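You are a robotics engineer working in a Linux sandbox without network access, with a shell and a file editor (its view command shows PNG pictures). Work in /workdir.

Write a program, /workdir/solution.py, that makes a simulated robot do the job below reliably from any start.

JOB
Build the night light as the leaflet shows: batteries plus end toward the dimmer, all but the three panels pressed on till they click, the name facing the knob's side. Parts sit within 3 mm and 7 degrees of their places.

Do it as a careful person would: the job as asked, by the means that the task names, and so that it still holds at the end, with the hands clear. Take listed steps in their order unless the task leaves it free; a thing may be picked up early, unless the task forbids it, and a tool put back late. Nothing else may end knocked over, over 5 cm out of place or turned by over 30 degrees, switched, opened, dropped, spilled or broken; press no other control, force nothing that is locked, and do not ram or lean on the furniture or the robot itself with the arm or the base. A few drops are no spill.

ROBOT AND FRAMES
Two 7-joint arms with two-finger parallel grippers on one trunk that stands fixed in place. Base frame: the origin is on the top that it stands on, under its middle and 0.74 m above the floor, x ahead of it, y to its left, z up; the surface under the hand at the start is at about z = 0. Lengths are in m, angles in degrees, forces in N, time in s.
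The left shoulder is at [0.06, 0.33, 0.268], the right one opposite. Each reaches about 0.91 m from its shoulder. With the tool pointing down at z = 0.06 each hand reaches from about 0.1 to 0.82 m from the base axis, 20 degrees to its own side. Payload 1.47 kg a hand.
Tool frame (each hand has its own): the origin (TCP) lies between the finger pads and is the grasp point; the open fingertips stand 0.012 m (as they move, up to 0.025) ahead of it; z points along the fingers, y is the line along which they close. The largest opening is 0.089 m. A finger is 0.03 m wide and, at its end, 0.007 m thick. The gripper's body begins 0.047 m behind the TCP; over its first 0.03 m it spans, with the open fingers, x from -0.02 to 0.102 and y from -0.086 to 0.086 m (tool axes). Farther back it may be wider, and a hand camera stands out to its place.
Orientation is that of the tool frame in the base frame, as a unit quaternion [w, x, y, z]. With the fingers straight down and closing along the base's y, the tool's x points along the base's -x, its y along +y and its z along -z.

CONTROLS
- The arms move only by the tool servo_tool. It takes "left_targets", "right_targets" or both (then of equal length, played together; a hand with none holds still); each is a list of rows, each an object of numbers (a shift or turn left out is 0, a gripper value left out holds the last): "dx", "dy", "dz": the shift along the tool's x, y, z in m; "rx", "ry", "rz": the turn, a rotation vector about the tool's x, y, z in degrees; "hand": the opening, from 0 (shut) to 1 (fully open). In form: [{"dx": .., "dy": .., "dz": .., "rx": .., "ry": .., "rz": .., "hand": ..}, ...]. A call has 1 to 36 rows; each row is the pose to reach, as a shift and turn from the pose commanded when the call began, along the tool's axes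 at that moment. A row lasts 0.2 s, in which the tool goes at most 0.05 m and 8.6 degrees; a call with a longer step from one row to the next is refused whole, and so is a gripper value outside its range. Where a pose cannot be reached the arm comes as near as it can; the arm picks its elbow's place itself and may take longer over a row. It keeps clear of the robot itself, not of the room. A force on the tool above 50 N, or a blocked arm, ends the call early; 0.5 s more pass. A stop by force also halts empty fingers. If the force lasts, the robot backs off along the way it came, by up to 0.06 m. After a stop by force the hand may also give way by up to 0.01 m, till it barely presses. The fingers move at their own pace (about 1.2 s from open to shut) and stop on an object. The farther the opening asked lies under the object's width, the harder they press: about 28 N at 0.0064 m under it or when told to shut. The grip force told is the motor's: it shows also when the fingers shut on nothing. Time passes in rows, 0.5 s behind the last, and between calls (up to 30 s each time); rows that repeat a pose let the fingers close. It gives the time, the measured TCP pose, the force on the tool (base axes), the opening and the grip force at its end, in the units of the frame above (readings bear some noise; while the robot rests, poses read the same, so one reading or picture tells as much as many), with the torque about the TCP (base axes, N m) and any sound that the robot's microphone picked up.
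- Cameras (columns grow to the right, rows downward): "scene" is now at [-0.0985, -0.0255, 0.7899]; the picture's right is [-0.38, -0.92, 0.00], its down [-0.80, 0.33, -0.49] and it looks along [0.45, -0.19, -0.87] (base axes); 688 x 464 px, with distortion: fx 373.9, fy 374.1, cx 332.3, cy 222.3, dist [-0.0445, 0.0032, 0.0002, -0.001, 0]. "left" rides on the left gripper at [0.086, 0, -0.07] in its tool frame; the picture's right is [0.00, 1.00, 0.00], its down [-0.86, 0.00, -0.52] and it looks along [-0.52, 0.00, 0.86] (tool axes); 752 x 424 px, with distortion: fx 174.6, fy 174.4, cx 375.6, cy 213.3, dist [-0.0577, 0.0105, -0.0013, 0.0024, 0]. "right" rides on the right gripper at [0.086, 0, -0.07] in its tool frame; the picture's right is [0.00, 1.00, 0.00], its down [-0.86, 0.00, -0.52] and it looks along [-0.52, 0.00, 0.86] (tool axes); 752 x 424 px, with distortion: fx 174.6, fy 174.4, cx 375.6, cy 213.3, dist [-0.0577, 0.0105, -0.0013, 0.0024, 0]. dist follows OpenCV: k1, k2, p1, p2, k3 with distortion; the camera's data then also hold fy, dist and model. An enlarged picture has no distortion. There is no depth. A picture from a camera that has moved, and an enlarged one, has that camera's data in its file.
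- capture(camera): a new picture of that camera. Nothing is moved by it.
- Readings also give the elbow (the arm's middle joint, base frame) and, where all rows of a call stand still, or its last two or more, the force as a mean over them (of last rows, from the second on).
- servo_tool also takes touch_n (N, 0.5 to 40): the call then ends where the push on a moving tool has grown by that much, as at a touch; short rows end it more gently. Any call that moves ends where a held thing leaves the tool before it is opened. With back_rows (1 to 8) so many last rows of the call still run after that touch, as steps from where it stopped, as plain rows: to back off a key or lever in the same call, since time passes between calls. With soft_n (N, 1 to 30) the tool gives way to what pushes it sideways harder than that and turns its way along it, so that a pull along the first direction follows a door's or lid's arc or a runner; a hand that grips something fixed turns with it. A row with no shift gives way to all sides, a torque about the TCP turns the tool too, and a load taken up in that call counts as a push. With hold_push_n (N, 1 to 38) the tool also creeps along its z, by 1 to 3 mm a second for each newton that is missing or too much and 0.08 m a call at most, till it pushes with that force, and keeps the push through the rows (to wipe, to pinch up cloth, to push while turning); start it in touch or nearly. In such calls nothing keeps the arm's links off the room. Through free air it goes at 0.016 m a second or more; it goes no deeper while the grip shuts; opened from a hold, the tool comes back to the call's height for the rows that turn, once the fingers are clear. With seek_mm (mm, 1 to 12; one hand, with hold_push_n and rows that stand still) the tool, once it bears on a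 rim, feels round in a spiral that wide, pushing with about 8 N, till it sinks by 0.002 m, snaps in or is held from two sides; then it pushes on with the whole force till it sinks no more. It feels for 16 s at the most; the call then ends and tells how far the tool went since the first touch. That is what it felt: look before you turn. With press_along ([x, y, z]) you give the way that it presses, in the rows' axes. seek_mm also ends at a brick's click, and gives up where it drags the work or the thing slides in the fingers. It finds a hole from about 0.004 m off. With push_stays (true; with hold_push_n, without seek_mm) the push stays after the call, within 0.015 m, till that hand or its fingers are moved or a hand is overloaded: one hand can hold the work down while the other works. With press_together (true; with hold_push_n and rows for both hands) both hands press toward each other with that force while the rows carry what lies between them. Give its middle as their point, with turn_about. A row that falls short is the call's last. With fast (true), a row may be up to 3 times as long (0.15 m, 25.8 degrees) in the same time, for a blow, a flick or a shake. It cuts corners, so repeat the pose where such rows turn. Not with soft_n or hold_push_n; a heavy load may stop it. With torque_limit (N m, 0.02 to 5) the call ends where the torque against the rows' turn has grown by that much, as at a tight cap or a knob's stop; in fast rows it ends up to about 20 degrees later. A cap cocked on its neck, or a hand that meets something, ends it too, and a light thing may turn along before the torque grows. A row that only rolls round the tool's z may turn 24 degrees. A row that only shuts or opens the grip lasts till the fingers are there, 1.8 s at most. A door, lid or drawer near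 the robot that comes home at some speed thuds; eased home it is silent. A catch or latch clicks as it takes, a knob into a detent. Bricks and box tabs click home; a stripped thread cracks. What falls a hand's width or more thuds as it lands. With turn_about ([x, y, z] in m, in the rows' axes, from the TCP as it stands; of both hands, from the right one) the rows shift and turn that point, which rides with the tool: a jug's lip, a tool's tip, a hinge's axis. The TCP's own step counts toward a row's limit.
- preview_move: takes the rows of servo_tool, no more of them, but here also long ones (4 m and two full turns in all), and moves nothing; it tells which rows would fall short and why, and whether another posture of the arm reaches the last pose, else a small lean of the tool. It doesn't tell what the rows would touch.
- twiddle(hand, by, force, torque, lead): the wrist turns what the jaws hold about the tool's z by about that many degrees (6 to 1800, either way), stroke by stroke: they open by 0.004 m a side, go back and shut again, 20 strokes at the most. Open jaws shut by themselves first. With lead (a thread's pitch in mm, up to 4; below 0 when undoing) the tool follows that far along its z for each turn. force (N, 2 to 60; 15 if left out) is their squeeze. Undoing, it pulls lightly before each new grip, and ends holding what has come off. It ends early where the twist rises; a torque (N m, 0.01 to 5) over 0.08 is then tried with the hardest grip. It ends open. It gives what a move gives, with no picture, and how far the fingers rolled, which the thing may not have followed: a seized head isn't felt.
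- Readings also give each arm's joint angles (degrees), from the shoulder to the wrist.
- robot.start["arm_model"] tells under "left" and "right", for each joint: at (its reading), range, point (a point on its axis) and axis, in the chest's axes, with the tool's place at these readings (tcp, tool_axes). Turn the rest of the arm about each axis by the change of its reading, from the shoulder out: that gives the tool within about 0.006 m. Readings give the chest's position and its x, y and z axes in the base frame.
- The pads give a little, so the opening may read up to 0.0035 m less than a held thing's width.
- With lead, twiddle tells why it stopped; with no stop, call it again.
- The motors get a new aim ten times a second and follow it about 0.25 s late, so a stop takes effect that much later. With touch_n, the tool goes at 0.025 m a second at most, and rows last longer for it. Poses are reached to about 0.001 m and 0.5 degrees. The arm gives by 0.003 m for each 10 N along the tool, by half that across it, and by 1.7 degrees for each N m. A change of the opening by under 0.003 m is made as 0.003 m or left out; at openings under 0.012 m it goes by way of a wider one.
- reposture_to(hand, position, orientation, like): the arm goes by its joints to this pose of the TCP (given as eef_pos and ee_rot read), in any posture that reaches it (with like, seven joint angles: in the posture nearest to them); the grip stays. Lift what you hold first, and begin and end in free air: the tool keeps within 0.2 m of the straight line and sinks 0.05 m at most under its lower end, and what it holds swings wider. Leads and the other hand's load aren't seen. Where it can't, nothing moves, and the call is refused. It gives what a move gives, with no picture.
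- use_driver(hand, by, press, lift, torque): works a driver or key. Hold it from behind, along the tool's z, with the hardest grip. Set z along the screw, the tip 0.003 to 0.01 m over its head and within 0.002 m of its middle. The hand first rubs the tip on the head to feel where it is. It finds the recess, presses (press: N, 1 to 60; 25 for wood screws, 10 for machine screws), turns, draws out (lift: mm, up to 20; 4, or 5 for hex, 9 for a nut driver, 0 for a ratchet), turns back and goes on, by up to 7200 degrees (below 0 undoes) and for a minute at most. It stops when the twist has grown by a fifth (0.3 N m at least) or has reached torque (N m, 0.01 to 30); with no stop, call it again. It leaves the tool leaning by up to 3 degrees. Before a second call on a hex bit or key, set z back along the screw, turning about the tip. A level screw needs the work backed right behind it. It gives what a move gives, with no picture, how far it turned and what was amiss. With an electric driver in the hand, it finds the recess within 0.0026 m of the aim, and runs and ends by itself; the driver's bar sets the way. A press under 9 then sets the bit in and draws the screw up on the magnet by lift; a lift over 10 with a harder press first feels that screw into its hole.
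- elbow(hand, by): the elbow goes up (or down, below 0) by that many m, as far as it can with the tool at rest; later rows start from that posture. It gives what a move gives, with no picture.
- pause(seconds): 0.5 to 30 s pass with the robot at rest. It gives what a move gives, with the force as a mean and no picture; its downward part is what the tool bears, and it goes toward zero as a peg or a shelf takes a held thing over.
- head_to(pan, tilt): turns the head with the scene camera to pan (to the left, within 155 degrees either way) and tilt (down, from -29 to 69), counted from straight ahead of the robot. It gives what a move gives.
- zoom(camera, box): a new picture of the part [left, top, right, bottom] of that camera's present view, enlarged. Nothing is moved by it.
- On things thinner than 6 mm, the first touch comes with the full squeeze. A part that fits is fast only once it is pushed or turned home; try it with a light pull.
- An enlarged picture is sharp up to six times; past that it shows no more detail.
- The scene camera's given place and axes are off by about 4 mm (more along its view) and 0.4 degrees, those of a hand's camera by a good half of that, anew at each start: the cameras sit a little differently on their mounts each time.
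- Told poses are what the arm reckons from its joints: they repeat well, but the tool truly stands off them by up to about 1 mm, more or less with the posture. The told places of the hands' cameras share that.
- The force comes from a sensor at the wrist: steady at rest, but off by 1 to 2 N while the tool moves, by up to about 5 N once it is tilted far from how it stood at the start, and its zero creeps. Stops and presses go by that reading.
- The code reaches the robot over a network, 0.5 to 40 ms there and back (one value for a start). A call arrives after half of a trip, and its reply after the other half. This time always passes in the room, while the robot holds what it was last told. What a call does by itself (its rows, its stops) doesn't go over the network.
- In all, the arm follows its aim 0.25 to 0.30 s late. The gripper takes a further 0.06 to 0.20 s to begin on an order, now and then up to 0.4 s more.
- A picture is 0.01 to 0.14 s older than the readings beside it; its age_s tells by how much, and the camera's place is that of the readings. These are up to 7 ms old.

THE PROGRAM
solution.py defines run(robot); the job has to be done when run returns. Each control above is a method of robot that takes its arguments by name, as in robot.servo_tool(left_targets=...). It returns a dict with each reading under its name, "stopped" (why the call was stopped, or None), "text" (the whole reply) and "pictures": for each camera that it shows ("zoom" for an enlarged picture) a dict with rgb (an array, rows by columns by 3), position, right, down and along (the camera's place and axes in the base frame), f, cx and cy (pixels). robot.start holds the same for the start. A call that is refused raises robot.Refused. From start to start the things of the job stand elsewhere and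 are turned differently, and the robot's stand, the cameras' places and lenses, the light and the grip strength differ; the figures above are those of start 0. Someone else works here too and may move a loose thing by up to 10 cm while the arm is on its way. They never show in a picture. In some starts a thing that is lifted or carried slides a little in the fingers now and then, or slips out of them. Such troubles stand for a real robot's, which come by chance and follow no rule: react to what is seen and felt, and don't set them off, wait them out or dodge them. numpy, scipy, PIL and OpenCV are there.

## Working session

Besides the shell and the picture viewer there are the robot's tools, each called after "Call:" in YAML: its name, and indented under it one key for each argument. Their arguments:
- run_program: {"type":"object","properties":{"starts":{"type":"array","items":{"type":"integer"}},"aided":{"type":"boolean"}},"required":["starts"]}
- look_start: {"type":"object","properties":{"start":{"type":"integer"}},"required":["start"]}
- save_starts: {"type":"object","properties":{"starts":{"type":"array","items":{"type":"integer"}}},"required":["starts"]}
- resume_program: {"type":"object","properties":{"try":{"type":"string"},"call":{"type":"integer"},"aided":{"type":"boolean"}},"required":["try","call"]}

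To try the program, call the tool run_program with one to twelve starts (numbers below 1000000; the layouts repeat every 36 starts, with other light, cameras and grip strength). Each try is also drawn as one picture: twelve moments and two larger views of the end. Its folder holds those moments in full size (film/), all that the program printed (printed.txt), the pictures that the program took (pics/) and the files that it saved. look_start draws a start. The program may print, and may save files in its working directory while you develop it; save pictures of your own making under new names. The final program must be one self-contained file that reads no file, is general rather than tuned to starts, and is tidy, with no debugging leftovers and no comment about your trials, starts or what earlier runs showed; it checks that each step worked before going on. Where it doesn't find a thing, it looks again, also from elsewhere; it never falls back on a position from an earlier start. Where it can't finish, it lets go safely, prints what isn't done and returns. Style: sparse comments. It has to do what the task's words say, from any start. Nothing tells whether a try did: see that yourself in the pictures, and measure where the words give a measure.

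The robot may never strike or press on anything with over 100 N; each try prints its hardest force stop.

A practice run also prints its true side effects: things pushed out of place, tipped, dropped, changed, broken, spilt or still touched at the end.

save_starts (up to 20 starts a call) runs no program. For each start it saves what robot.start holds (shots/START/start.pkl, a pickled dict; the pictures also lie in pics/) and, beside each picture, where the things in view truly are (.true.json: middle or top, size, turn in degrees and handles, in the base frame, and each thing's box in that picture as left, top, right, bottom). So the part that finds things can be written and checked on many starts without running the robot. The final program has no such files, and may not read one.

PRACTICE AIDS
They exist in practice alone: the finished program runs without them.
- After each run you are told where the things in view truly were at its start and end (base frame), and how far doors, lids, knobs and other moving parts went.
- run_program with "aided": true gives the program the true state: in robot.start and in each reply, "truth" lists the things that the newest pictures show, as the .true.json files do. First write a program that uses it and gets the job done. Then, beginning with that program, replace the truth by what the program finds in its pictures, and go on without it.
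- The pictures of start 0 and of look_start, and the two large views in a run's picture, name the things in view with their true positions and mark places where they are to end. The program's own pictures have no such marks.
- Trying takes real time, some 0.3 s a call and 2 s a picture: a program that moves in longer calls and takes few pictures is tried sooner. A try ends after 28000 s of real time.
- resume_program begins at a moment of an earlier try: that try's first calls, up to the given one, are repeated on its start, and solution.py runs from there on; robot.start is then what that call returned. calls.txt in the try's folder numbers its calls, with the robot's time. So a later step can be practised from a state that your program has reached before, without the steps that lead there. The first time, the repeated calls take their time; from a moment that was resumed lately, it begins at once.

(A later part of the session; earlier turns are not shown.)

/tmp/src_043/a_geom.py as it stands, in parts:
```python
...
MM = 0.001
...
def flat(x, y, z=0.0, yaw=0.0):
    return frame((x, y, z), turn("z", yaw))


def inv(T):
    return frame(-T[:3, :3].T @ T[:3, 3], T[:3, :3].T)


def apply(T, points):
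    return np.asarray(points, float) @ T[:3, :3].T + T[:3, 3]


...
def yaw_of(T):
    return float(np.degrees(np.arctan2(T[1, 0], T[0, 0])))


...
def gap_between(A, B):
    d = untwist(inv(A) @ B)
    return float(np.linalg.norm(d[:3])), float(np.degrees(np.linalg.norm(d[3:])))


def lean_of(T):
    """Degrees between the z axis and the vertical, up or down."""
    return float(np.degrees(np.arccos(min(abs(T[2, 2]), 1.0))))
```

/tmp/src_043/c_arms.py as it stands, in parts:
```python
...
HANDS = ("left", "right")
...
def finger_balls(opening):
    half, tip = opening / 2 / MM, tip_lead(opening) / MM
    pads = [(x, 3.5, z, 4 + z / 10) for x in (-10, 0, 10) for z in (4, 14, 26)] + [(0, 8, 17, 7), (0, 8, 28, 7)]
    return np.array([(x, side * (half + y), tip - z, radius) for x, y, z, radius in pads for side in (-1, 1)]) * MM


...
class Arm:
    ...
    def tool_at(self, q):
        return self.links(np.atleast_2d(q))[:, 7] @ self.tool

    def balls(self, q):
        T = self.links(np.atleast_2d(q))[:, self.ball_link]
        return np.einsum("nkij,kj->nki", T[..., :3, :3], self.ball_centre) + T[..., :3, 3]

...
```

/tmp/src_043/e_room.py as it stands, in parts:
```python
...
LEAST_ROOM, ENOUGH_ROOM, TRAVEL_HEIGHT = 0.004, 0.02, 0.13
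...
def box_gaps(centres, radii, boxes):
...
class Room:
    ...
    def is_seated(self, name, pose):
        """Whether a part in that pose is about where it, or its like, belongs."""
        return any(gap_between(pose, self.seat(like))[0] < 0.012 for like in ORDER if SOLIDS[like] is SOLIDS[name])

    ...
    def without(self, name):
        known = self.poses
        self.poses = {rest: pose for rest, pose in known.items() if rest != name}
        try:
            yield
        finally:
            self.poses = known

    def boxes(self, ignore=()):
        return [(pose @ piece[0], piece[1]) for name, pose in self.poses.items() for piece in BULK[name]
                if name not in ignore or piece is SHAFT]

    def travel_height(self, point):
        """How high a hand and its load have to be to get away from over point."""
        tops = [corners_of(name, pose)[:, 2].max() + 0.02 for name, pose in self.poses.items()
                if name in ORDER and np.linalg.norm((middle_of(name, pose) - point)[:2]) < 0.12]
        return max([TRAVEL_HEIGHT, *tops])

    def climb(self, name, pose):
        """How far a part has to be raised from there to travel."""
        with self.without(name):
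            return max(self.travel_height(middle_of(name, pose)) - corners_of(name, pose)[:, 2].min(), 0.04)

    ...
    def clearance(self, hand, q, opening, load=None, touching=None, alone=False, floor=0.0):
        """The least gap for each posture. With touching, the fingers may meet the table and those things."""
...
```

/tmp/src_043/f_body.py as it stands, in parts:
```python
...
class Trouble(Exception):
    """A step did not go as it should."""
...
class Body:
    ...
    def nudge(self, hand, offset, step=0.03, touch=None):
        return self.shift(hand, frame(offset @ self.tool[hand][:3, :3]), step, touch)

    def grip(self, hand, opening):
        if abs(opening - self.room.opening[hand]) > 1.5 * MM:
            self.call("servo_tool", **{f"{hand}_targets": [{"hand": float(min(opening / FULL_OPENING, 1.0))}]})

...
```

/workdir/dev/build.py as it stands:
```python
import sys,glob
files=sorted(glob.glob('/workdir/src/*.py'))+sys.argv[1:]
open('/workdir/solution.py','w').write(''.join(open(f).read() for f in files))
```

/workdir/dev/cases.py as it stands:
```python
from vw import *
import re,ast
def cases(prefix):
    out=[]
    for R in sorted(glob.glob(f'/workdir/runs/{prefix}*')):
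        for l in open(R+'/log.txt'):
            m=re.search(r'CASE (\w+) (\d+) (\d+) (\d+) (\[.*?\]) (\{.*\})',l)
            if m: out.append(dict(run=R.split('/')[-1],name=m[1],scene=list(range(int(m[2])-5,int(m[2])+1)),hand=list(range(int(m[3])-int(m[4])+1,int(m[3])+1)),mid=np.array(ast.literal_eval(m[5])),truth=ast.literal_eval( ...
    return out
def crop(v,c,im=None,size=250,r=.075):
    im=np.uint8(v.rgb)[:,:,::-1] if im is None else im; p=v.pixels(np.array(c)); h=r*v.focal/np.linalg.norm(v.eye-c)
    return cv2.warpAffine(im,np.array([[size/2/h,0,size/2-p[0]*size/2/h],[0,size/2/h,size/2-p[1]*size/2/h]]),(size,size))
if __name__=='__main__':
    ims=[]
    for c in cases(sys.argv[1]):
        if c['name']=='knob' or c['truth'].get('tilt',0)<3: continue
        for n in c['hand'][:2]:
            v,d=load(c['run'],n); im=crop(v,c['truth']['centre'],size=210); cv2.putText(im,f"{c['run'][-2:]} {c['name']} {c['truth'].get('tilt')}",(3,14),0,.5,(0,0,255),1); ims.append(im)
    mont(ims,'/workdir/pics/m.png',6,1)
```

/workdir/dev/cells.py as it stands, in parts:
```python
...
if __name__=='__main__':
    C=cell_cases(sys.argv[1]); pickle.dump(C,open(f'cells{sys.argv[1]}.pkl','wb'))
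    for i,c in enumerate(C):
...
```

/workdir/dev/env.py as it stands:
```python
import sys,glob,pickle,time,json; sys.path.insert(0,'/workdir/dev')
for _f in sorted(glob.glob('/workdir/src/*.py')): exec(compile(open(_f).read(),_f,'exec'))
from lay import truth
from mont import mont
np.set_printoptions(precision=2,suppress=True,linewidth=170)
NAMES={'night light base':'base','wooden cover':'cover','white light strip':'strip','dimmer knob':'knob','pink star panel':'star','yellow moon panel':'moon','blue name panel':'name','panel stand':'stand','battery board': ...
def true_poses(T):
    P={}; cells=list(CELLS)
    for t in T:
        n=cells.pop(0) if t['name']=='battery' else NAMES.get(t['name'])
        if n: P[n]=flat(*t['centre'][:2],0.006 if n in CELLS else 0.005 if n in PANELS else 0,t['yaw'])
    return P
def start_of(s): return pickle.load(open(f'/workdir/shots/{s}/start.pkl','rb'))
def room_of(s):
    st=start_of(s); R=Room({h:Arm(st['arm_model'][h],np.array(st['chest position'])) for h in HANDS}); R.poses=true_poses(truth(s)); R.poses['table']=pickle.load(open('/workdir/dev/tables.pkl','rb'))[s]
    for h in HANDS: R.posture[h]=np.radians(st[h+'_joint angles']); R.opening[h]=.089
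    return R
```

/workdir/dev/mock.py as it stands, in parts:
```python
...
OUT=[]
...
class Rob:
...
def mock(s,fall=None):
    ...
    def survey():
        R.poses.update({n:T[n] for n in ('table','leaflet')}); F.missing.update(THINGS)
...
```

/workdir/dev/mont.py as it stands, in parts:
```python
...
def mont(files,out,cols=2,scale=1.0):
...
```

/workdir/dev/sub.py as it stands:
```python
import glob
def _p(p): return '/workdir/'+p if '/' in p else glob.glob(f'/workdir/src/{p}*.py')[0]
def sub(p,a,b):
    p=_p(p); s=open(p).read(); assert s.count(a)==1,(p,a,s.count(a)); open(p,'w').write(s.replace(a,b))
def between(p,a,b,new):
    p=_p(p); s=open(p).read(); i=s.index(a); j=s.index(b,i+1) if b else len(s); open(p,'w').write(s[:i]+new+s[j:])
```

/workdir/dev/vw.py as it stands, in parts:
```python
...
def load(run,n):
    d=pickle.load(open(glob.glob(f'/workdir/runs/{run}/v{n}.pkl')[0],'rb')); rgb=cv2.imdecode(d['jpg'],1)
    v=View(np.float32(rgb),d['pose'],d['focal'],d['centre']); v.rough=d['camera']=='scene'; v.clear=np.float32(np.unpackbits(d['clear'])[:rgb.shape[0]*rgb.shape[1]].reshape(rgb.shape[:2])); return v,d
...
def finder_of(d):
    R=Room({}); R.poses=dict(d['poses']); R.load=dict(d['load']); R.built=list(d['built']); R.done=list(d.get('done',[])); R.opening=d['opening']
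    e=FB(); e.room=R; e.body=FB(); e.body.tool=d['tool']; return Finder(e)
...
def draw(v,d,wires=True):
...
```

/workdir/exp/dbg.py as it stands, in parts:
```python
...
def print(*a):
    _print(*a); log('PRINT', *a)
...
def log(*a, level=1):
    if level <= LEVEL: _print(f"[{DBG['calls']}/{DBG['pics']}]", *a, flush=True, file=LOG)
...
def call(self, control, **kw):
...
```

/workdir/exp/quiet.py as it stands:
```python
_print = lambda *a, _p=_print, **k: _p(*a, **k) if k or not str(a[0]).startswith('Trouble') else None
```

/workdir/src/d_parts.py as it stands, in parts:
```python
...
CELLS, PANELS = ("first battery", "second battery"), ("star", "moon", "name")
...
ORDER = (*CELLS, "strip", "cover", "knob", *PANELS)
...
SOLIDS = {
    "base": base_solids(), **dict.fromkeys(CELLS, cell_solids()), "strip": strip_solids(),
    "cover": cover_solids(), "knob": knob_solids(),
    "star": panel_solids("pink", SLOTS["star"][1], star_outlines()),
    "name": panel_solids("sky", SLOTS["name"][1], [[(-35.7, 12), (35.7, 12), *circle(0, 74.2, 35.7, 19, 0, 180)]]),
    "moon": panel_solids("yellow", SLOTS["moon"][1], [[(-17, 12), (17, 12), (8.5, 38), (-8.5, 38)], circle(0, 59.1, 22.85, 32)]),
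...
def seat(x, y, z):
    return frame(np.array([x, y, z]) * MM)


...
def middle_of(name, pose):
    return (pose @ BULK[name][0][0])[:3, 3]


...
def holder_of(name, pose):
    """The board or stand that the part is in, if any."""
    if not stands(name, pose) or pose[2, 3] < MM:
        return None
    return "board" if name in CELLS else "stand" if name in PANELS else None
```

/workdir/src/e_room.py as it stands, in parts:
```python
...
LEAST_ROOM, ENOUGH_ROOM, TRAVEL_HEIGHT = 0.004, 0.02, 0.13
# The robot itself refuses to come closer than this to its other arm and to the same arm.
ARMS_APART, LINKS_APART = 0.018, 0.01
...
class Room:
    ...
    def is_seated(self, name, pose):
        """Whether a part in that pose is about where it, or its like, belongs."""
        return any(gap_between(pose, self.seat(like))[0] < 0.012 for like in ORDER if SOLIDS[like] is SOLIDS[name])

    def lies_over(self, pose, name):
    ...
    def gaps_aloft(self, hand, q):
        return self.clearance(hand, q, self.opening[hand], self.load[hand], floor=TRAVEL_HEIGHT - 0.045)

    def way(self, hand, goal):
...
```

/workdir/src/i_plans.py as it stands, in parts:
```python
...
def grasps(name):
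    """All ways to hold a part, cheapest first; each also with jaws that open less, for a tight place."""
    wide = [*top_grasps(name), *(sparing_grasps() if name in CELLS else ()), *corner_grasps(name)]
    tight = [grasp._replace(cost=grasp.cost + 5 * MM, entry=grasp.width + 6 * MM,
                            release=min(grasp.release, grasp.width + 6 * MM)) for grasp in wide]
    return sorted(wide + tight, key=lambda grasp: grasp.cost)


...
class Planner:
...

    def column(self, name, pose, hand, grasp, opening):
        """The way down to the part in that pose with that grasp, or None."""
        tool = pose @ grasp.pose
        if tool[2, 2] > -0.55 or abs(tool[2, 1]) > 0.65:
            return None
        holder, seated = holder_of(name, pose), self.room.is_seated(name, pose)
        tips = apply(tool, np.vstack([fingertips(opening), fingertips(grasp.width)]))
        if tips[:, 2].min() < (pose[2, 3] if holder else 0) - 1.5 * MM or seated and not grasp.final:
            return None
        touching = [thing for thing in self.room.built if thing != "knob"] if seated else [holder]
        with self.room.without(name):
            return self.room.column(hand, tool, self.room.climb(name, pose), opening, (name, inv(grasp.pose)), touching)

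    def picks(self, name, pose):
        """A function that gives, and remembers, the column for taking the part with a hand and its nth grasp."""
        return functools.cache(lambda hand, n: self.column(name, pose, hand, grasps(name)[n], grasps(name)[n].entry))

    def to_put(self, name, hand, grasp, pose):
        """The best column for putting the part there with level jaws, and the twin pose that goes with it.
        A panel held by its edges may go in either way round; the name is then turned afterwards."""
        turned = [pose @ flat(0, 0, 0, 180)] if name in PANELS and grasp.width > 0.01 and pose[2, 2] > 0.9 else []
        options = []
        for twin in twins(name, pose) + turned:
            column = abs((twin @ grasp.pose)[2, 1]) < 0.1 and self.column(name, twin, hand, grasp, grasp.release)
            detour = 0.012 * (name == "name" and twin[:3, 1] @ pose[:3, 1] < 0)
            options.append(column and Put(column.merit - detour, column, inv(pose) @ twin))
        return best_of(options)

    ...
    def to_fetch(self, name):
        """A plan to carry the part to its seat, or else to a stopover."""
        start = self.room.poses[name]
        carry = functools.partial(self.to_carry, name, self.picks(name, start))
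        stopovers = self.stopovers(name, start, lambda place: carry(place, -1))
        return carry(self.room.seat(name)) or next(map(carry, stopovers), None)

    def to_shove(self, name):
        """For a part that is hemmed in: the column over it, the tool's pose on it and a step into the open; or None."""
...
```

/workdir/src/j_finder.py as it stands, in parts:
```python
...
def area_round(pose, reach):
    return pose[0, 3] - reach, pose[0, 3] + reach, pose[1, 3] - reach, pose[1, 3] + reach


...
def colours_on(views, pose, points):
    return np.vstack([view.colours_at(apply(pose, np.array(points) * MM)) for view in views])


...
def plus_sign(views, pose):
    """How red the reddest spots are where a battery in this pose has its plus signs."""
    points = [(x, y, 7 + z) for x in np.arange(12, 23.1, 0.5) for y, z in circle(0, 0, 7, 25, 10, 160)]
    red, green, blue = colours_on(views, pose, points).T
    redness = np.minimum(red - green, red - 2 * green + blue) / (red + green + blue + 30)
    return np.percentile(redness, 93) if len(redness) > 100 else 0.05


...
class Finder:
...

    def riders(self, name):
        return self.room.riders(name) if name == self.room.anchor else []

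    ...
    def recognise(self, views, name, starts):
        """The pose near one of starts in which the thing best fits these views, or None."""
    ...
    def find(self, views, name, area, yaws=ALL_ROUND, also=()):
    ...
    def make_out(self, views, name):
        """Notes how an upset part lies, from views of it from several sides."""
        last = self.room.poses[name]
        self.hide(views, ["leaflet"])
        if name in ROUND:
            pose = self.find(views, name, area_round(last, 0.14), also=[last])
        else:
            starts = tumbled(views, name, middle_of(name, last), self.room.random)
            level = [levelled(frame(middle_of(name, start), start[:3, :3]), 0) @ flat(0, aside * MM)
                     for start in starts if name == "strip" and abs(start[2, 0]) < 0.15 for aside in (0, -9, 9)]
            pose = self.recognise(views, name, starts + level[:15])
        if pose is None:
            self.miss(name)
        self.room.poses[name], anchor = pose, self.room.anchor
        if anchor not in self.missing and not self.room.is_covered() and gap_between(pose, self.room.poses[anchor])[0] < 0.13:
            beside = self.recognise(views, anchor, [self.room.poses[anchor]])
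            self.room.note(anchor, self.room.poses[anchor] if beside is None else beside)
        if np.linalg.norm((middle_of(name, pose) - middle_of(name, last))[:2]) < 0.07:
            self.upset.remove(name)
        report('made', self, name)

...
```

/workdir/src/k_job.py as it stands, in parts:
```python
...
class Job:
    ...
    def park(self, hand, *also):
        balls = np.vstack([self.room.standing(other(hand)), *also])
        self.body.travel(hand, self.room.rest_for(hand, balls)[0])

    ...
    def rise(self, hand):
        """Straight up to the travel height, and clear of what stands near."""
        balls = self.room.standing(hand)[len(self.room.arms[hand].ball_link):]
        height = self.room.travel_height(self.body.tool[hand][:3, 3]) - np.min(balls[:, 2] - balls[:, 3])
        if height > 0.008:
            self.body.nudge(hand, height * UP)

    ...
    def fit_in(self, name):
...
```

View /workdir/pics/m.png

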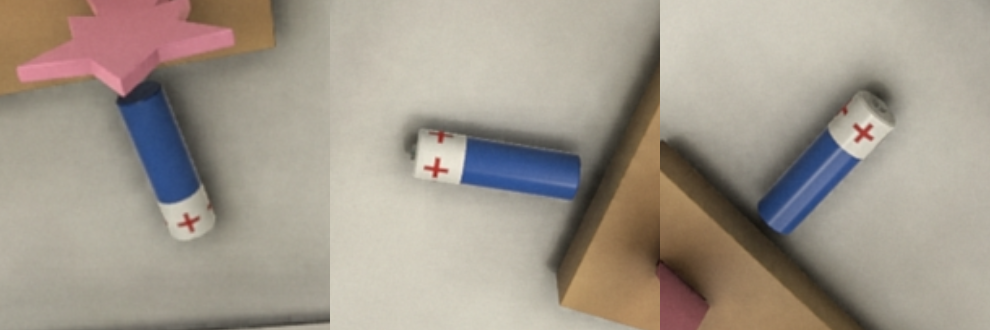

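```bash
cd /workdir/dev && cat > e19.py <<'EOF'
from sub import *
sub('j','''    red, green, blue = colours_on(views, pose, points).T
    redness = np.minimum(red - green, red - 2 * green + blue) / (red + green + blue + 30)
    return np.percentile(redness, 93) if len(redness) > 100 else 0.05
''','''    votes = []
    for group in [views] if views[0].rough else [[view] for view in views]:
        red, green, blue = colours_on(group, pose, points).T
        redness = np.minimum(red - green, red - 2 * green + blue) / (red + green + blue + 30)
        votes.append(np.percentile(redness, 93) if len(redness) > 100 else 0.05)
    return np.median(votes)
''')
sub('e','''        return any(gap_between(pose, self.seat(like))[0] < 0.012 for like in ORDER if SOLIDS[like] is SOLIDS[name])
''','''        if name in CELLS and abs(pose[:3, 0] @ self.poses["base"][:3, 1]) > 0.3:
            return False
        return any(gap_between(pose, self.seat(like))[0] < 0.012 for like in ORDER if SOLIDS[like] is SOLIDS[name])
''')
sub('e','''# The robot itself refuses''','''# A battery is carried low, since one that falls from high rolls far.
CELL_HEIGHT = 0.07
# The robot itself refuses''')
sub('e','''    def riders(self, name):''','''    def carries_cell(self, hand):
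        return bool(self.load[hand]) and self.load[hand][0] in CELLS

    def riders(self, name):''')
sub('e','''        return self.clearance(hand, q, self.opening[hand], self.load[hand], floor=TRAVEL_HEIGHT - 0.045)
''','''        height = CELL_HEIGHT if self.carries_cell(hand) else TRAVEL_HEIGHT
        return self.clearance(hand, q, self.opening[hand], self.load[hand], floor=height - 0.045)
''')
sub('k','''        height = self.room.travel_height(self.body.tool[hand][:3, 3]) - np.min(balls[:, 2] - balls[:, 3])
''','''        height = CELL_HEIGHT if self.room.carries_cell(hand) else self.room.travel_height(self.body.tool[hand][:3, 3])
        height -= np.min(balls[:, 2] - balls[:, 3])
''')
sub('i','''    def column(self, name, pose, hand, grasp, opening):
        """The way down to the part in that pose with that grasp, or None."""''','''    def column(self, name, pose, hand, grasp, loaded):
        """The way down to take a part in that pose with that grasp or, if loaded, to put it there; or None."""''')
sub('i','''        holder, seated = holder_of(name, pose), self.room.is_seated(name, pose)
''','''        holder, seated = holder_of(name, pose), self.room.is_seated(name, pose)
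        opening = grasp.release if loaded else grasp.entry
''')
sub('i','''        with self.room.without(name):
            return self.room.column(hand, tool, self.room.climb(name, pose), opening, (name, inv(grasp.pose)), touching)
''','''        height = CELL_HEIGHT - pose[2, 3] if loaded and name in CELLS else self.room.climb(name, pose)
        shut = finger_balls(grasp.width)
        with self.room.without(name):
            if name in CELLS and box_gaps(apply(tool, shut[None, :, :3]), shut[:, 3], self.room.boxes(touching))[0] < -1.5 * MM:
                return None
            return self.room.column(hand, tool, height, opening, (name, inv(grasp.pose)), touching)
''')
sub('i','self.column(name, pose, hand, grasps(name)[n], grasps(name)[n].entry))','self.column(name, pose, hand, grasps(name)[n], loaded=False))')
sub('i','self.column(name, twin, hand, grasp, grasp.release)','self.column(name, twin, hand, grasp, loaded=True)')
EOF
python3 e19.py; grep -n "planner.column\|self.column(name" ../src/*.py; sed -n '/^def apply/,/^def twist/p' ../src/a_geom.py; cat t_paths.py | head -40; cat > t_cellplan.py <<'EOF'
from cells import *
import env
def quiet(*a,**k): pass
env.log=quiet
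C=pickle.load(open(f'cells{sys.argv[1]}.pkl','rb'))
from multiprocessing import Pool
def one(i):
    c=C[i]; d=load(c['run'],c['p'])[1]; s=int(c['run'].split('start')[1])%36
    R=room_of(s); R.poses=dict(d['poses']); R.posture=dict(d['posture']); R.opening=dict(d['opening']); R.built=list(d['built'])
    L=[load(c['run'],n) for n in c['views']]; F=finder_of(d); F.upset.add(c['name']); views=[v for v,_ in L]; last=d['poses'][c['name']]
    pose=F.find(views,c['name'],area_round(last,0.14),also=[last])
    if pose is None: return i,'unseen'
    R.poses[c['name']]=pose; P=Planner(R); t=time.time(); plan=P.to_fetch(c['name'])
    if plan: return i,f"{plan.column.hand[0]} {plan.merit*1e3:.0f} at {(plan.grasp.pose[:3,3]*1e3).round()} w{plan.grasp.width*1e3:.0f} e{plan.grasp.entry*1e3:.0f} t{lean_of(plan.grasp.pose):.0f} {time.time()-t:.0f}s"
    w=P.to_shove(c['name']); return i,f"shove {w and (w[2]@c['B'][:3,:3]*1e3).round()} {time.time()-t:.0f}s"
sel=[int(a) for a in sys.argv[2:]] or range(len(C))
with Pool(2) as P:
    for i,r in P.imap(one,sel): c=C[i]; print(i,c['run'][9:],c['p'],c['rel'].round(),round(c['yaw']),round(c['slope']),'->',r)
EOF
OMP_NUM_THREADS=1 PYTHONPATH=.:$PYTHONPATH python3 t_cellplan.py 047 0 7 9 16 25 27 29 35 39 40 45 53 54 55 58 60 66
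```

```text
../src/i_plans.py:137:        return functools.cache(lambda hand, n: self.column(name, pose, hand, grasps(name)[n], loaded=False))
../src/i_plans.py:145:            column = abs((twin @ grasp.pose)[2, 1]) < 0.1 and self.column(name, twin, hand, grasp, loaded=True)
def apply(T, points):
    return np.asarray(points, float) @ T[:3, :3].T + T[:3, 3]


def twist(v):
from mock import *
def one(s):
    job,st,T=mock(s); B,R=job.body,job.room; out=[]
    travel=B.travel
    def tr(h,goal):
        if R.load[h]:
            way=R.way(h,goal)
            if way:
                nodes=[R.posture[h],*way]; q=np.vstack([np.linspace(a,b,30) for a,b in zip(nodes,nodes[1:])])
                P=np.array([middle_of(R.load[h][0],t@R.load[h][1]) for t in R.arms[h].tool_at(q)]); d=np.linalg.norm(np.diff(P,axis=0),axis=1)
                loc=apply(inv(T['table']),P)[1:,:2]; P1=P[1:]
                bad=np.any(np.abs(loc)>TABLE_SIZE/2-0.03,1)|(np.hypot(P1[:,0],P1[:,1])<0.1)|np.any([np.hypot(*(P1[:,:2]-R.arms[k].shoulder[:2]).T)<0.12 for k in HANDS],0)|(box_gaps((P1*(1,1,0)+0.01*UP)[:,None],np.zeros(1),[(T['leaflet']@a,b) for a,b in BULK['leaflet']])<0.03)
                out.append((s,R.load[h][0],len(way),d.sum(),np.linalg.norm(P[0]-P[-1]),P[:,2].max(),d[bad].sum()))
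        travel(h,goal)
    B.travel=tr; job.build(); return out
if __name__=='__main__':
    A=[o for l in Pool(2).imap(one,range(36)) for o in l]
    print(len(A),'len',np.mean([a[3] for a in A]),'direct',np.mean([a[4] for a in A]),'bad share',sum(a[6] for a in A)/sum(a[3] for a in A),'zmax pct',np.percentile([a[5] for a in A],[50,80,90,97,100]))
    for a in A:
        if a[5]>0.3 or a[6]>0.03 or a[3]>a[4]+0.3: print(a[:3],np.round(a[3:],2))
0 1 17 [-56. -37.  15.] 123 26 -> l 5 at [ 0.  0. 29.] w14 e26 t0 0s
7 1 94 [-0. -1. 20.] -70 2 -> l -11 at [  0. -11.  28.] w50 e62 t0 3s
9 11 24 [-72. 169.   7.] -3 6 -> shove [ 2. 24.  0.] 0s
16 12 25 [38. 52. 11.] 103 16 -> l 11 at [ 0.  0. 29.] w14 e26 t0 0s
25 14 39 [-70.   6.  20.] -60 1 -> l -16 at [  0. -11.  28.] w50 e62 t0 2s
27 14 55 [-7. 12. 20.] 107 7 -> r -14 at [14.  0. 31.] w14 e26 t0 4s
29 14 71 [  6. -34.  16.] 123 29 -> r -31 at [19.  0. 29.] w14 e20 t45 2s
35 20 17 [-60. -12.  25.] 66 14 -> r -10 at [  0. -11.  33.] w50 e62 t0 3s
39 20 61 [-5.  6. 20.] 106 2 -> r -13 at [ 0. 11. 28.] w50 e62 t0 4s
40 20 70 [-193.   50.    7.] -104 7 -> r 10 at [ 0.  0. 29.] w14 e26 t0 0s
45 4 23 [-73.  11.  20.] -55 1 -> l -14 at [-14.   0.  31.] w14 e26 t0 3s
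53 5 16 [-74. -11.  29.] -2 29 -> r 3 at [ 0.  0. 29.] w14 e26 t0 0s
54 5 23 [-60. -10.  28.] 60 19 -> r -12 at [ 0.  0. 33.] w50 e62 t0 5s
55 5 30 [-76.  19.  20.] 116 4 -> r 9 at [ 0.  0. 29.] w14 e26 t0 0s
58 5 71 [ -2. -53.  11.] -88 16 -> r 17 at [ 0.  0. 29.] w14 e26 t0 0s
60 9 17 [-66.  -6.  21.] -77 10 -> r -10 at [ 0.  0. 33.] w50 e62 t0 4s
66 9 81 [  2. -11.  28.] 100 9 -> r -4 at [ 0.  0. 28.] w50 e62 t0 5s
```

```bash
cd /workdir/dev && cat > t_c40.py <<'EOF'
from cells import *
C=pickle.load(open('cells047.pkl','rb')); c=C[55]; ims=[]
L=[load(c['run'],n) for n in (29,30,31,32,33,34)]
for v,d in L: ims.append(crop(v,c['t']['centre'],draw(v,d),size=300,r=.05)); print(apply(inv(d['poses']['base']),middle_of(c['name'],d['poses'][c['name']]))*1e3,[ (t['centre'],t['yaw']) for t in d['truth'] if 'base' in t['name']],d['poses']['base'][:3,3]*1e3)
mont(ims,'/workdir/pics/m.png',6,.8)
EOF
OMP_NUM_THREADS=1 PYTHONPATH=.:$PYTHONPATH python3 t_c40.py
```

```text
[-90.3   20.21   7.  ] [([0.361, 0.004, 0.026], 143.0)] [348.2   11.86   0.  ]
[-90.3   20.21   7.  ] [([0.361, 0.004, 0.026], 143.0)] [348.2   11.86   0.  ]
[-89.7   20.75  19.86] [([0.361, 0.004, 0.026], 143.0)] [348.2   11.86   0.  ]
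[-89.7   20.75  19.86] [([0.361, 0.004, 0.026], 143.0)] [348.2   11.86   0.  ]
[-90.49  20.97  19.35] [([0.362, 0.004, 0.026], 144.0)] [348.2   11.86   0.  ]
[-90.49  20.97  19.35] [([0.362, 0.004, 0.026], 144.0)] [348.2   11.86   0.  ]
```

View /workdir/pics/m.png

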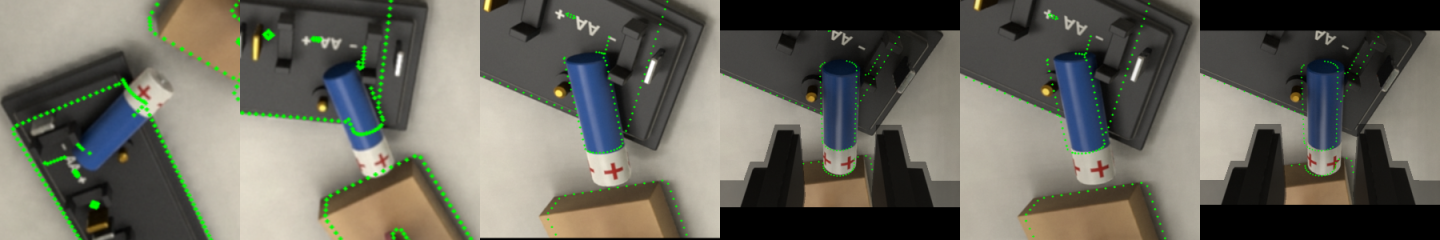

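```bash
cd /workdir/dev && cat > e20.py <<'EOF'
from sub import *
sub('j','''            beside = self.recognise(views, anchor, [self.room.poses[anchor]])
''','''            shifts = itertools.product((0, 0.01, -0.01, 0.02, -0.02), (0, 0.01, -0.01))
            beside = self.recognise(views, anchor, [self.room.poses[anchor] @ flat(*shift) for shift in shifts])
''')
EOF
python3 e20.py; cat > t_anchor.py <<'EOF'
from cells import *
import env
def quiet(*a,**k): pass
env.log=quiet
C=[c for c in pickle.load(open('cells047.pkl','rb')) if np.hypot(*c['rel'][:2])<130]
from multiprocessing import Pool
def one(c):
    L=[load(c['run'],n) for n in c['views']]; d=L[-1][1]; F=finder_of(d); F.upset.add(c['name']); t=time.time()
    try: F.make_out([v for v,_ in L],c['name'])
    except Trouble: pass
    e=lambda P:np.round([*(inv(c['B'])@P)[:2,3]*1e3,yaw_of(inv(c['B'])@P)],1)
    return c['run'][9:],c['p'],e(d['poses']['base']),e(F.room.poses['base']),round(time.time()-t)
with Pool(2) as P: res=P.map(one,C)
for r in res:
    if np.abs(r[3]).max()>1.8 or np.abs(r[2]).max()>5: print(*r)
print(len(res),np.mean([r[4] for r in res]))
EOF
OMP_NUM_THREADS=1 PYTHONPATH=.:$PYTHONPATH python3 t_anchor.py; cat mock.py | head -60
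```

```text
11 17 [ 0.3 -7.3  0.5] [-0.1 -0.2  0.6] 9
20 17 [-4.3 -7.1  1.1] [-0.3  0.5  0.3] 8
4 23 [-3.3 -7.6  0.1] [ 0.3 -0.2  0.3] 8
5 30 [15.   1.4  1.5] [0.2 0.6 0.1] 10
5 57 [21.1  2.7 -0.5] [-0.2  0.5 -0.3] 11
5 71 [21.1  2.7 -0.5] [ 0.   0.4 -0.2] 10
5 81 [21.1  2.7 -0.5] [ 0.1  0.5 -0.1] 9
44 8.227272727272727
from env import *
import env, traceback
from multiprocessing import Pool
OUT=[]
def log(*a,level=1):
    if a[0]=='plan': OUT.append(f'{a[1][:2]}:{a[2][0].replace("s","SHOVE")}{a[3]:.0f}'+(f'/t{a[5]}' if a[5] else ''))
    if a[0]=='set down': OUT.append(f'down{a[2]}')
env.log=log; env.report=lambda *a:None; env.print=lambda s:OUT.append('<'+s.replace('Trying again: ','')+'>')
class Rob:
    class Refused(Exception): pass
    def __init__(s,n): s.start=start_of(n)
def mock(s,fall=None):
    job=Job(Rob(s)); B,R,F=job.body,job.room,job.finder; T=true_poses(truth(s)); T['table']=pickle.load(open('/workdir/dev/tables.pkl','rb'))[s]
    st=dict(calls=0,gap=1,fall=fall)
    def setq(h,q): R.posture[h]=q; B.tool[h]=R.arms[h].tool_at(q)[0]
    for h in HANDS: setq(h,R.posture[h])
    def call(control,**k):
        st['calls']+=1; rep=dict(text='',stopped=None)
        if control=='reposture_to':
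            h=k['hand']; q=np.radians(k['like']); g=R.clearance(h,np.linspace(R.posture[h],q,8),R.opening[h],R.load[h]).min(); st['gap']=min(st['gap'],g); setq(h,q)
            if R.load[h] and st['fall'] and R.load[h][0]==st['fall'][0]:
                T[st['fall'][0]]=st['fall'][1]; st['fall']=None; R.opening[h]=0; rep['stopped']='left the tool'
        if control=='servo_tool':
            h='left' if 'left_targets' in k else 'right'; T0=B.tool[h]
            for r in k[h+'_targets']:
                if 'hand' in r:
                    R.opening[h]=r['hand']*.089 if r['hand'] or not st.get('pick') or 'shove' in [f.name for f in traceback.extract_stack()] else job.grasp.width; continue
                v=np.array([r[x] for x in ('dx','dy','dz','rx','ry','rz')]); v[3:]=np.radians(v[3:]); q=R.posture_near(h,T0@twist(v),R.posture[h])
                if q is None: rep['text']='out of reach'; break
                setq(h,q); g=R.clearance(h,q[None],R.opening[h],None,touching=list(R.poses))[0]; st['gap']=min(st['gap'],g)
        return rep
    B.call=call
    def survey():
        R.poses.update({n:T[n] for n in ('table','leaflet')}); F.missing.update(THINGS)
    def take_stock(v):
        for n in F.missing&set(T): R.poses[n]=T[n]; F.missing.remove(n)
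    def bear_down(h,aim,force,depth,till_click=False):
        B.slide(h,aim); B.clicks+=till_click; return 0.0
    F.make_out=lambda v,n:F.upset.discard(n)
    job.survey=survey; F.take_stock=take_stock; job.bear_down=bear_down
    for m in ('spot','measure_lying','measure_load','measure_anchor','confirm'): setattr(F,m,lambda *a:None)
    job.eyes.zoom_on=job.eyes.overview=lambda *a:None; job.eyes.calibrate=lambda h:job.eyes.calibrated.add(h)
    pick=job.pick
    def pick2(n):
        st['pick']=True
        try: pick(n)
        finally: st['pick']=False
    job.pick=pick2
    sa=job.step_aside
    def sa2(h,name,reaches=(.085,.06),low=0.):
        T0=B.tool[h]; r=sa(h,name,reaches,low); v=job.eyes.sight(h,B.tool[h],apply(R.poses[name],balls_round(name)[:,:3]))
        if abs(abs(r[0]@T0[:3,1])-reaches[0])>1e-3 or r[1]!=low or v<.5: OUT.append(f'aside{abs(r[0]@T0[:3,1])*1e3:.0f}/{np.linalg.norm(r[0])*1e3:.0f},{r[1]*1e3:.0f},v{v:.1f}')
        return r
    job.step_aside=sa2
    return job,st,T
def one(s):
    OUT.clear(); t0=time.time(); job,st,T=mock(s)
    try:
        job.build()
        for h in HANDS: job.park(h)
```

```bash
cd /workdir/dev && cat > t_low.py <<'EOF'
from mock import *
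def one(s):
    OUT.clear(); job,st,T=mock(s); B,R=job.body,job.room; out=[]
    travel=B.travel
    def tr(h,goal):
        if R.load[h]:
            way=R.way(h,goal)
            if way:
                nodes=[R.posture[h],*way]; q=np.vstack([np.linspace(a,b,30) for a,b in zip(nodes,nodes[1:])])
                P=np.array([middle_of(R.load[h][0],t@R.load[h][1]) for t in R.arms[h].tool_at(q)]); d=np.linalg.norm(np.diff(P[:,:2],axis=0),axis=1)
                g=R.clearance(h,q,R.opening[h],R.load[h])
                out.append((s,len(way),d.sum(),np.linalg.norm(P[0]-P[-1]),P[:,2].min(),P[:,2].max(),(P[1:,2]*d).sum()/d.sum(),g.min()))
        travel(h,goal)
    B.travel=tr; job.survey()
    ok=[job.fit_in(n) for n in CELLS]
    return out,ok,' '.join(OUT)
if __name__=='__main__':
    res=list(Pool(2).imap(one,range(36))); A=np.array([o for l,_,_ in res for o in l])
    print(len(A),'legs',np.bincount(A[:,1].astype(int)),'len',A[:,2].mean(),'direct',A[:,3].mean())
    for k,n in ((4,'zmin'),(5,'zmax'),(6,'zmean'),(7,'gap')): print(n,np.percentile(A[:,k],[0,10,50,80,90,100])*1e3)
    for s,(l,ok,o) in enumerate(res):
        if not all(ok) or '<' in o or 'down' in o or '-' in o: print(s,ok,o)
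EOF
time OMP_NUM_THREADS=1 PYTHONPATH=.:$PYTHONPATH python3 t_low.py
```

```text
72 legs [ 0 51 21] len 0.22780676703480138 direct 0.22014655841442116
zmin [67.94 77.   77.   77.   77.   77.  ]
zmax [ 80.01  80.02  86.63 127.   129.71 130.67]
zmean [ 77.15  78.94  83.82 104.14 105.38 111.46]
gap [25.61 31.02 39.18 41.49 41.49 41.49]
real	0m28.260s
user	0m53.752s
sys	0m0.547s
```

```bash
cd /workdir && cat > exp/mode_cells.py <<'EOF'


# debug: lets each battery fall three times over the base; only the batteries are fitted
RNG = np.random.default_rng(); LEFT = dict.fromkeys(CELLS, 3)
_look_close = Job.look_close
def look_close(self, name):
    if LEFT.get(name):
        LEFT[name] -= 1; hand = self.hand
        self.body.nudge(hand, [*RNG.uniform(-0.014, 0.014, 2), RNG.uniform(0, 0.025)])
        log('DROP', name, self.body.tool[hand][:3, 3].round(3), 0)
        self.body.grip(hand, 0.021); self.body.call('pause', seconds=0.5); self.body.grip(hand, 0)
        raise Trouble('left the tool')
    _look_close(self, name)
Job.look_close = look_close
def run(robot):
    job = Job(robot); job.survey()
    _print([job.fit_in(name) or job.fit_in(name) for name in CELLS], LEFT)
    for hand in HANDS: job.park(hand)
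EOF
python3 dev/build.py exp/dbg.py exp/quiet.py exp/mode_cells.py
```

```text
(no output)
```

Call:
run_program:
  starts: [14,9,12,5,1,11,20,27]
  aided: true

```text
start 14: the program ran to its end; ended at 1034 s after 762 calls; force stops 0; side effects: none; picture: runs/048_start14/film.png
truly, at the start (base frame, m): night light base middle [0.314, -0.037, 0.026], turned -4.0 degrees; yellow moon panel middle [0.341, -0.204, 0.046], turned -81.0 degrees; blue name panel middle [0.356, -0.298, 0.06], turned -81.0 degrees; pink star panel middle [0.33, -0.13, 0.046], turned -81.0 degrees; battery middle [0.083, 0.165, 0.013], turned -74.0 degrees; battery middle [0.131, 0.179, 0.013], turned -74.0 degrees; white light strip middle [0.226, 0.338, 0.007], turned -72.0 degrees; wooden cover middle [0.079, -0.124, 0.018], turned 14.0 degrees; dimmer knob middle [0.339, 0.154, 0.009], turned -143.0 degrees; leaflet middle [0.539, 0.034, 0.133], turned -93.0 degrees; panel stand middle [0.344, -0.224, 0.009], turned -81.0 degrees; battery board middle [0.106, 0.171, 0.005], turned -74.0 degrees
truly, at the end (base frame, m): night light base middle [0.313, -0.037, 0.026], turned -4.0 degrees; yellow moon panel middle [0.341, -0.204, 0.046], turned -81.0 degrees; blue name panel middle [0.356, -0.298, 0.06], turned -81.0 degrees; pink star panel middle [0.33, -0.13, 0.046], turned -81.0 degrees; battery middle [0.315, -0.048, 0.024], turned -4.0 degrees; battery middle [0.253, -0.044, 0.024], turned -4.0 degrees; white light strip middle [0.226, 0.338, 0.007], turned -72.0 degrees; wooden cover middle [0.079, -0.124, 0.018], turned 14.0 degrees; dimmer knob middle [0.339, 0.154, 0.009], turned -143.0 degrees
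[True, True] {'first battery': 0, 'second battery': 0}

start 9: the program ran to its end; ended at 810 s after 612 calls; force stops 0; side effects: none; picture: runs/048_start9/film.png
truly, at the start (base frame, m): night light base middle [0.253, -0.063, 0.026], turned 12.0 degrees; yellow moon panel middle [0.346, -0.349, 0.046], turned -98.0 degrees; blue name panel middle [0.333, -0.443, 0.06], turned -98.0 degrees; pink star panel middle [0.356, -0.275, 0.046], turned -98.0 degrees; battery middle [0.148, 0.063, 0.013], turned -98.0 degrees; battery middle [0.198, 0.056, 0.013], turned -98.0 degrees; white light strip middle [0.171, 0.233, 0.007], turned -134.0 degrees; wooden cover middle [0.209, -0.246, 0.018], turned 79.0 degrees; dimmer knob middle [0.413, 0.037, 0.009], turned 10.0 degrees; leaflet middle [0.554, -0.061, 0.133], turned -89.0 degrees; panel stand middle [0.343, -0.369, 0.009], turned -98.0 degrees; battery board middle [0.172, 0.06, 0.005], turned -98.0 degrees; stock carton middle [0.6, 0.44, 0.04], turned -97.0 degrees
truly, at the end (base frame, m): night light base middle [0.251, -0.062, 0.026], turned 11.0 degrees; yellow moon panel middle [0.346, -0.349, 0.046], turned -98.0 degrees; blue name panel middle [0.333, -0.443, 0.06], turned -98.0 degrees; pink star panel middle [0.356, -0.275, 0.046], turned -98.0 degrees; battery middle [0.255, -0.073, 0.024], turned 11.0 degrees; battery middle [0.194, -0.085, 0.024], turned 11.0 degrees; white light strip middle [0.171, 0.233, 0.007], turned -134.0 degrees; wooden cover middle [0.208, -0.249, 0.018], turned 80.0 degrees; dimmer knob middle [0.413, 0.037, 0.009], turned 10.0 degrees
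[True, True] {'first battery': 0, 'second battery': 0}

start 12: the program ran to its end; ended at 1440 s after 930 calls; force stops 0; side effects: nl cell0 on the floor; picture: runs/048_start12/film.png
truly, at the start (base frame, m): night light base middle [0.124, -0.172, 0.026], turned -88.0 degrees; yellow moon panel middle [0.311, -0.351, 0.046], turned -109.0 degrees; blue name panel middle [0.28, -0.441, 0.06], turned -109.0 degrees; pink star panel middle [0.336, -0.281, 0.046], turned -109.0 degrees; battery middle [0.226, 0.019, 0.013], turned -91.0 degrees; battery middle [0.276, 0.018, 0.013], turned -91.0 degrees; white light strip middle [0.431, 0.153, 0.007], turned 72.0 degrees; wooden cover middle [0.303, -0.143, 0.018], turned -169.0 degrees; dimmer knob middle [0.148, 0.145, 0.009], turned 163.0 degrees; leaflet middle [0.591, -0.218, 0.133], turned -90.0 degrees; panel stand middle [0.305, -0.37, 0.009], turned -109.0 degrees; battery board middle [0.25, 0.018, 0.005], turned -91.0 degrees
truly, at the end (base frame, m): night light base middle [0.134, -0.154, 0.026], turned -89.0 degrees; yellow moon panel middle [0.311, -0.351, 0.046], turned -109.0 degrees; blue name panel middle [0.28, -0.441, 0.06], turned -109.0 degrees; pink star panel middle [0.336, -0.281, 0.046], turned -109.0 degrees; battery middle [-0.639, -0.113, -0.733], turned -43.0 degrees; battery middle [0.032, -0.251, 0.007], turned -27.0 degrees; white light strip middle [0.431, 0.153, 0.007], turned 72.0 degrees; wooden cover middle [0.303, -0.143, 0.018], turned -169.0 degrees; dimmer knob middle [0.148, 0.145, 0.009], turned 163.0 degrees
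[False, False] {'first battery': 1, 'second battery': 2}

start 5: the program ran to its end; ended at 684 s after 491 calls; force stops 0; side effects: none; picture: runs/048_start5/film.png
truly, at the start (base frame, m): night light base middle [0.348, 0.013, 0.026], turned 145.0 degrees; yellow moon panel middle [0.389, -0.204, 0.046], turned -90.0 degrees; blue name panel middle [0.389, -0.299, 0.06], turned -90.0 degrees; pink star panel middle [0.39, -0.129, 0.046], turned -90.0 degrees; battery middle [0.112, 0.132, 0.013], turned -84.0 degrees; battery middle [0.161, 0.137, 0.013], turned -84.0 degrees; white light strip middle [0.362, 0.196, 0.007], turned 156.0 degrees; wooden cover middle [0.144, -0.121, 0.018], turned -93.0 degrees; dimmer knob middle [0.137, 0.054, 0.009], turned 80.0 degrees; panel stand middle [0.389, -0.224, 0.009], turned -90.0 degrees; leaflet middle [0.58, -0.024, 0.133], turned -93.0 degrees; battery board middle [0.135, 0.134, 0.005], turned -84.0 degrees
truly, at the end (base frame, m): night light base middle [0.349, 0.011, 0.026], turned 144.0 degrees; yellow moon panel middle [0.389, -0.204, 0.046], turned -90.0 degrees; blue name panel middle [0.389, -0.299, 0.06], turned -90.0 degrees; pink star panel middle [0.39, -0.129, 0.046], turned -90.0 degrees; battery middle [0.404, -0.016, 0.024], turned 144.0 degrees; battery middle [0.354, 0.021, 0.024], turned 144.0 degrees; white light strip middle [0.361, 0.198, 0.007], turned 159.0 degrees; wooden cover middle [0.143, -0.121, 0.018], turned -92.0 degrees; dimmer knob middle [0.137, 0.054, 0.009], turned 80.0 degrees
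[True, True] {'first battery': 0, 'second battery': 0}

start 1: the program ran to its end; ended at 881 s after 653 calls; force stops 0; side effects: none; picture: runs/048_start1/film.png
truly, at the start (base frame, m): night light base middle [0.308, -0.261, 0.026], turned -162.0 degrees; yellow moon panel middle [0.37, -0.478, 0.046], turned -83.0 degrees; blue name panel middle [0.381, -0.572, 0.06], turned -83.0 degrees; pink star panel middle [0.361, -0.403, 0.046], turned -83.0 degrees; battery middle [0.165, -0.097, 0.013], turned -117.0 degrees; battery middle [0.209, -0.12, 0.013], turned -117.0 degrees; white light strip middle [0.4, 0.039, 0.007], turned 174.0 degrees; wooden cover middle [0.099, -0.501, 0.018], turned -147.0 degrees; dimmer knob middle [0.067, -0.068, 0.009], turned -136.0 degrees; panel stand middle [0.372, -0.498, 0.009], turned -83.0 degrees; leaflet middle [0.593, -0.27, 0.133], turned -82.0 degrees; battery board middle [0.186, -0.108, 0.005], turned -117.0 degrees
truly, at the end (base frame, m): night light base middle [0.309, -0.261, 0.026], turned -162.0 degrees; yellow moon panel middle [0.37, -0.478, 0.046], turned -83.0 degrees; blue name panel middle [0.381, -0.572, 0.06], turned -83.0 degrees; pink star panel middle [0.361, -0.403, 0.046], turned -83.0 degrees; battery middle [0.303, -0.252, 0.024], turned -163.0 degrees; battery middle [0.362, -0.233, 0.024], turned -163.0 degrees; white light strip middle [0.4, 0.039, 0.007], turned 174.0 degrees; wooden cover middle [0.099, -0.501, 0.018], turned -147.0 degrees; dimmer knob middle [0.067, -0.068, 0.009], turned -136.0 degrees
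[True, True] {'first battery': 0, 'second battery': 0}

start 11: the program ran to its end; ended at 709 s after 515 calls; force stops 0; side effects: none; picture: runs/048_start11/film.png
truly, at the start (base frame, m): night light base middle [0.305, -0.246, 0.026], turned -85.0 degrees; yellow moon panel middle [0.406, -0.34, 0.046], turned -97.0 degrees; blue name panel middle [0.394, -0.434, 0.06], turned -97.0 degrees; pink star panel middle [0.415, -0.265, 0.046], turned -97.0 degrees; battery middle [0.313, -0.046, 0.013], turned -79.0 degrees; battery middle [0.362, -0.037, 0.013], turned -79.0 degrees; white light strip middle [0.474, -0.1, 0.007], turned -94.0 degrees; wooden cover middle [0.205, -0.457, 0.018], turned -49.0 degrees; dimmer knob middle [0.208, -0.171, 0.009], turned 37.0 degrees; leaflet middle [0.642, -0.14, 0.133], turned -90.0 degrees; battery board middle [0.336, -0.042, 0.005], turned -79.0 degrees; panel stand middle [0.403, -0.36, 0.009], turned -97.0 degrees; pillar candle middle [0.65, -0.75, 0.055], turned -83.0 degrees
truly, at the end (base frame, m): night light base middle [0.305, -0.246, 0.026], turned -85.0 degrees; yellow moon panel middle [0.406, -0.34, 0.046], turned -97.0 degrees; blue name panel middle [0.394, -0.434, 0.06], turned -97.0 degrees; pink star panel middle [0.415, -0.265, 0.046], turned -97.0 degrees; battery middle [0.117, -0.288, 0.007], turned -56.0 degrees; battery middle [0.294, -0.249, 0.024], turned -86.0 degrees; white light strip middle [0.474, -0.1, 0.007], turned -94.0 degrees; wooden cover middle [0.205, -0.457, 0.018], turned -49.0 degrees; dimmer knob middle [0.208, -0.171, 0.009], turned 37.0 degrees
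[False, True] {'first battery': 2, 'second battery': 0}

start 20: the program ran to its end; ended at 1295 s after 962 calls; force stops 0; side effects: none; picture: runs/048_start20/film.png
truly, at the start (base frame, m): night light base middle [0.411, -0.155, 0.026], turned 125.0 degrees; yellow moon panel middle [0.428, -0.426, 0.046], turned -80.0 degrees; blue name panel middle [0.445, -0.519, 0.06], turned -80.0 degrees; pink star panel middle [0.415, -0.352, 0.046], turned -80.0 degrees; battery middle [0.165, 0.047, 0.013], turned -111.0 degrees; battery middle [0.212, 0.029, 0.013], turned -111.0 degrees; white light strip middle [0.164, -0.216, 0.007], turned 109.0 degrees; wooden cover middle [0.23, -0.459, 0.018], turned 24.0 degrees; dimmer knob middle [0.379, 0.091, 0.009], turned 158.0 degrees; panel stand middle [0.432, -0.445, 0.009], turned -80.0 degrees; leaflet middle [0.627, -0.213, 0.133], turned -85.0 degrees; battery board middle [0.187, 0.038, 0.005], turned -111.0 degrees; pillar candle middle [0.65, -0.75, 0.055], turned -83.0 degrees
truly, at the end (base frame, m): night light base middle [0.411, -0.155, 0.026], turned 125.0 degrees; yellow moon panel middle [0.428, -0.426, 0.046], turned -80.0 degrees; blue name panel middle [0.445, -0.519, 0.06], turned -80.0 degrees; pink star panel middle [0.415, -0.352, 0.046], turned -80.0 degrees; battery middle [0.454, -0.198, 0.024], turned 125.0 degrees; battery middle [0.419, -0.147, 0.025], turned 125.0 degrees; white light strip middle [0.163, -0.216, 0.007], turned 109.0 degrees; wooden cover middle [0.23, -0.459, 0.018], turned 24.0 degrees; dimmer knob middle [0.379, 0.091, 0.009], turned 158.0 degrees
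[True, True] {'first battery': 0, 'second battery': 0}

start 27: the program ran to its end; ended at 1085 s after 755 calls; force stops 0; side effects: none; picture: runs/048_start27/film.png
truly, at the start (base frame, m): night light base middle [0.247, -0.062, 0.026], turned 77.0 degrees; yellow moon panel middle [0.471, -0.206, 0.046], turned -84.0 degrees; blue name panel middle [0.48, -0.3, 0.06], turned -84.0 degrees; pink star panel middle [0.464, -0.131, 0.046], turned -84.0 degrees; battery middle [0.114, 0.121, 0.013], turned -76.0 degrees; battery middle [0.162, 0.133, 0.013], turned -76.0 degrees; white light strip middle [0.392, 0.267, 0.007], turned 42.0 degrees; wooden cover middle [0.24, -0.252, 0.018], turned -6.0 degrees; dimmer knob middle [0.188, 0.361, 0.009], turned 169.0 degrees; leaflet middle [0.605, 0.138, 0.133], turned -87.0 degrees; panel stand middle [0.473, -0.225, 0.009], turned -84.0 degrees; stock carton middle [0.65, 0.59, 0.04], turned -97.0 degrees
truly, at the end (base frame, m): night light base middle [0.246, -0.062, 0.026], turned 77.0 degrees; yellow moon panel middle [0.471, -0.206, 0.046], turned -85.0 degrees; blue name panel middle [0.48, -0.3, 0.06], turned -85.0 degrees; pink star panel middle [0.464, -0.131, 0.046], turned -85.0 degrees; battery middle [0.434, -0.163, 0.007], turned 95.0 degrees; battery middle [0.257, -0.062, 0.024], turned 77.0 degrees; white light strip middle [0.392, 0.267, 0.007], turned 42.0 degrees; wooden cover middle [0.24, -0.252, 0.018], turned -6.0 degrees; dimmer knob middle [0.188, 0.361, 0.009], turned 169.0 degrees
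[False, True] {'first battery': 2, 'second battery': 0}
```

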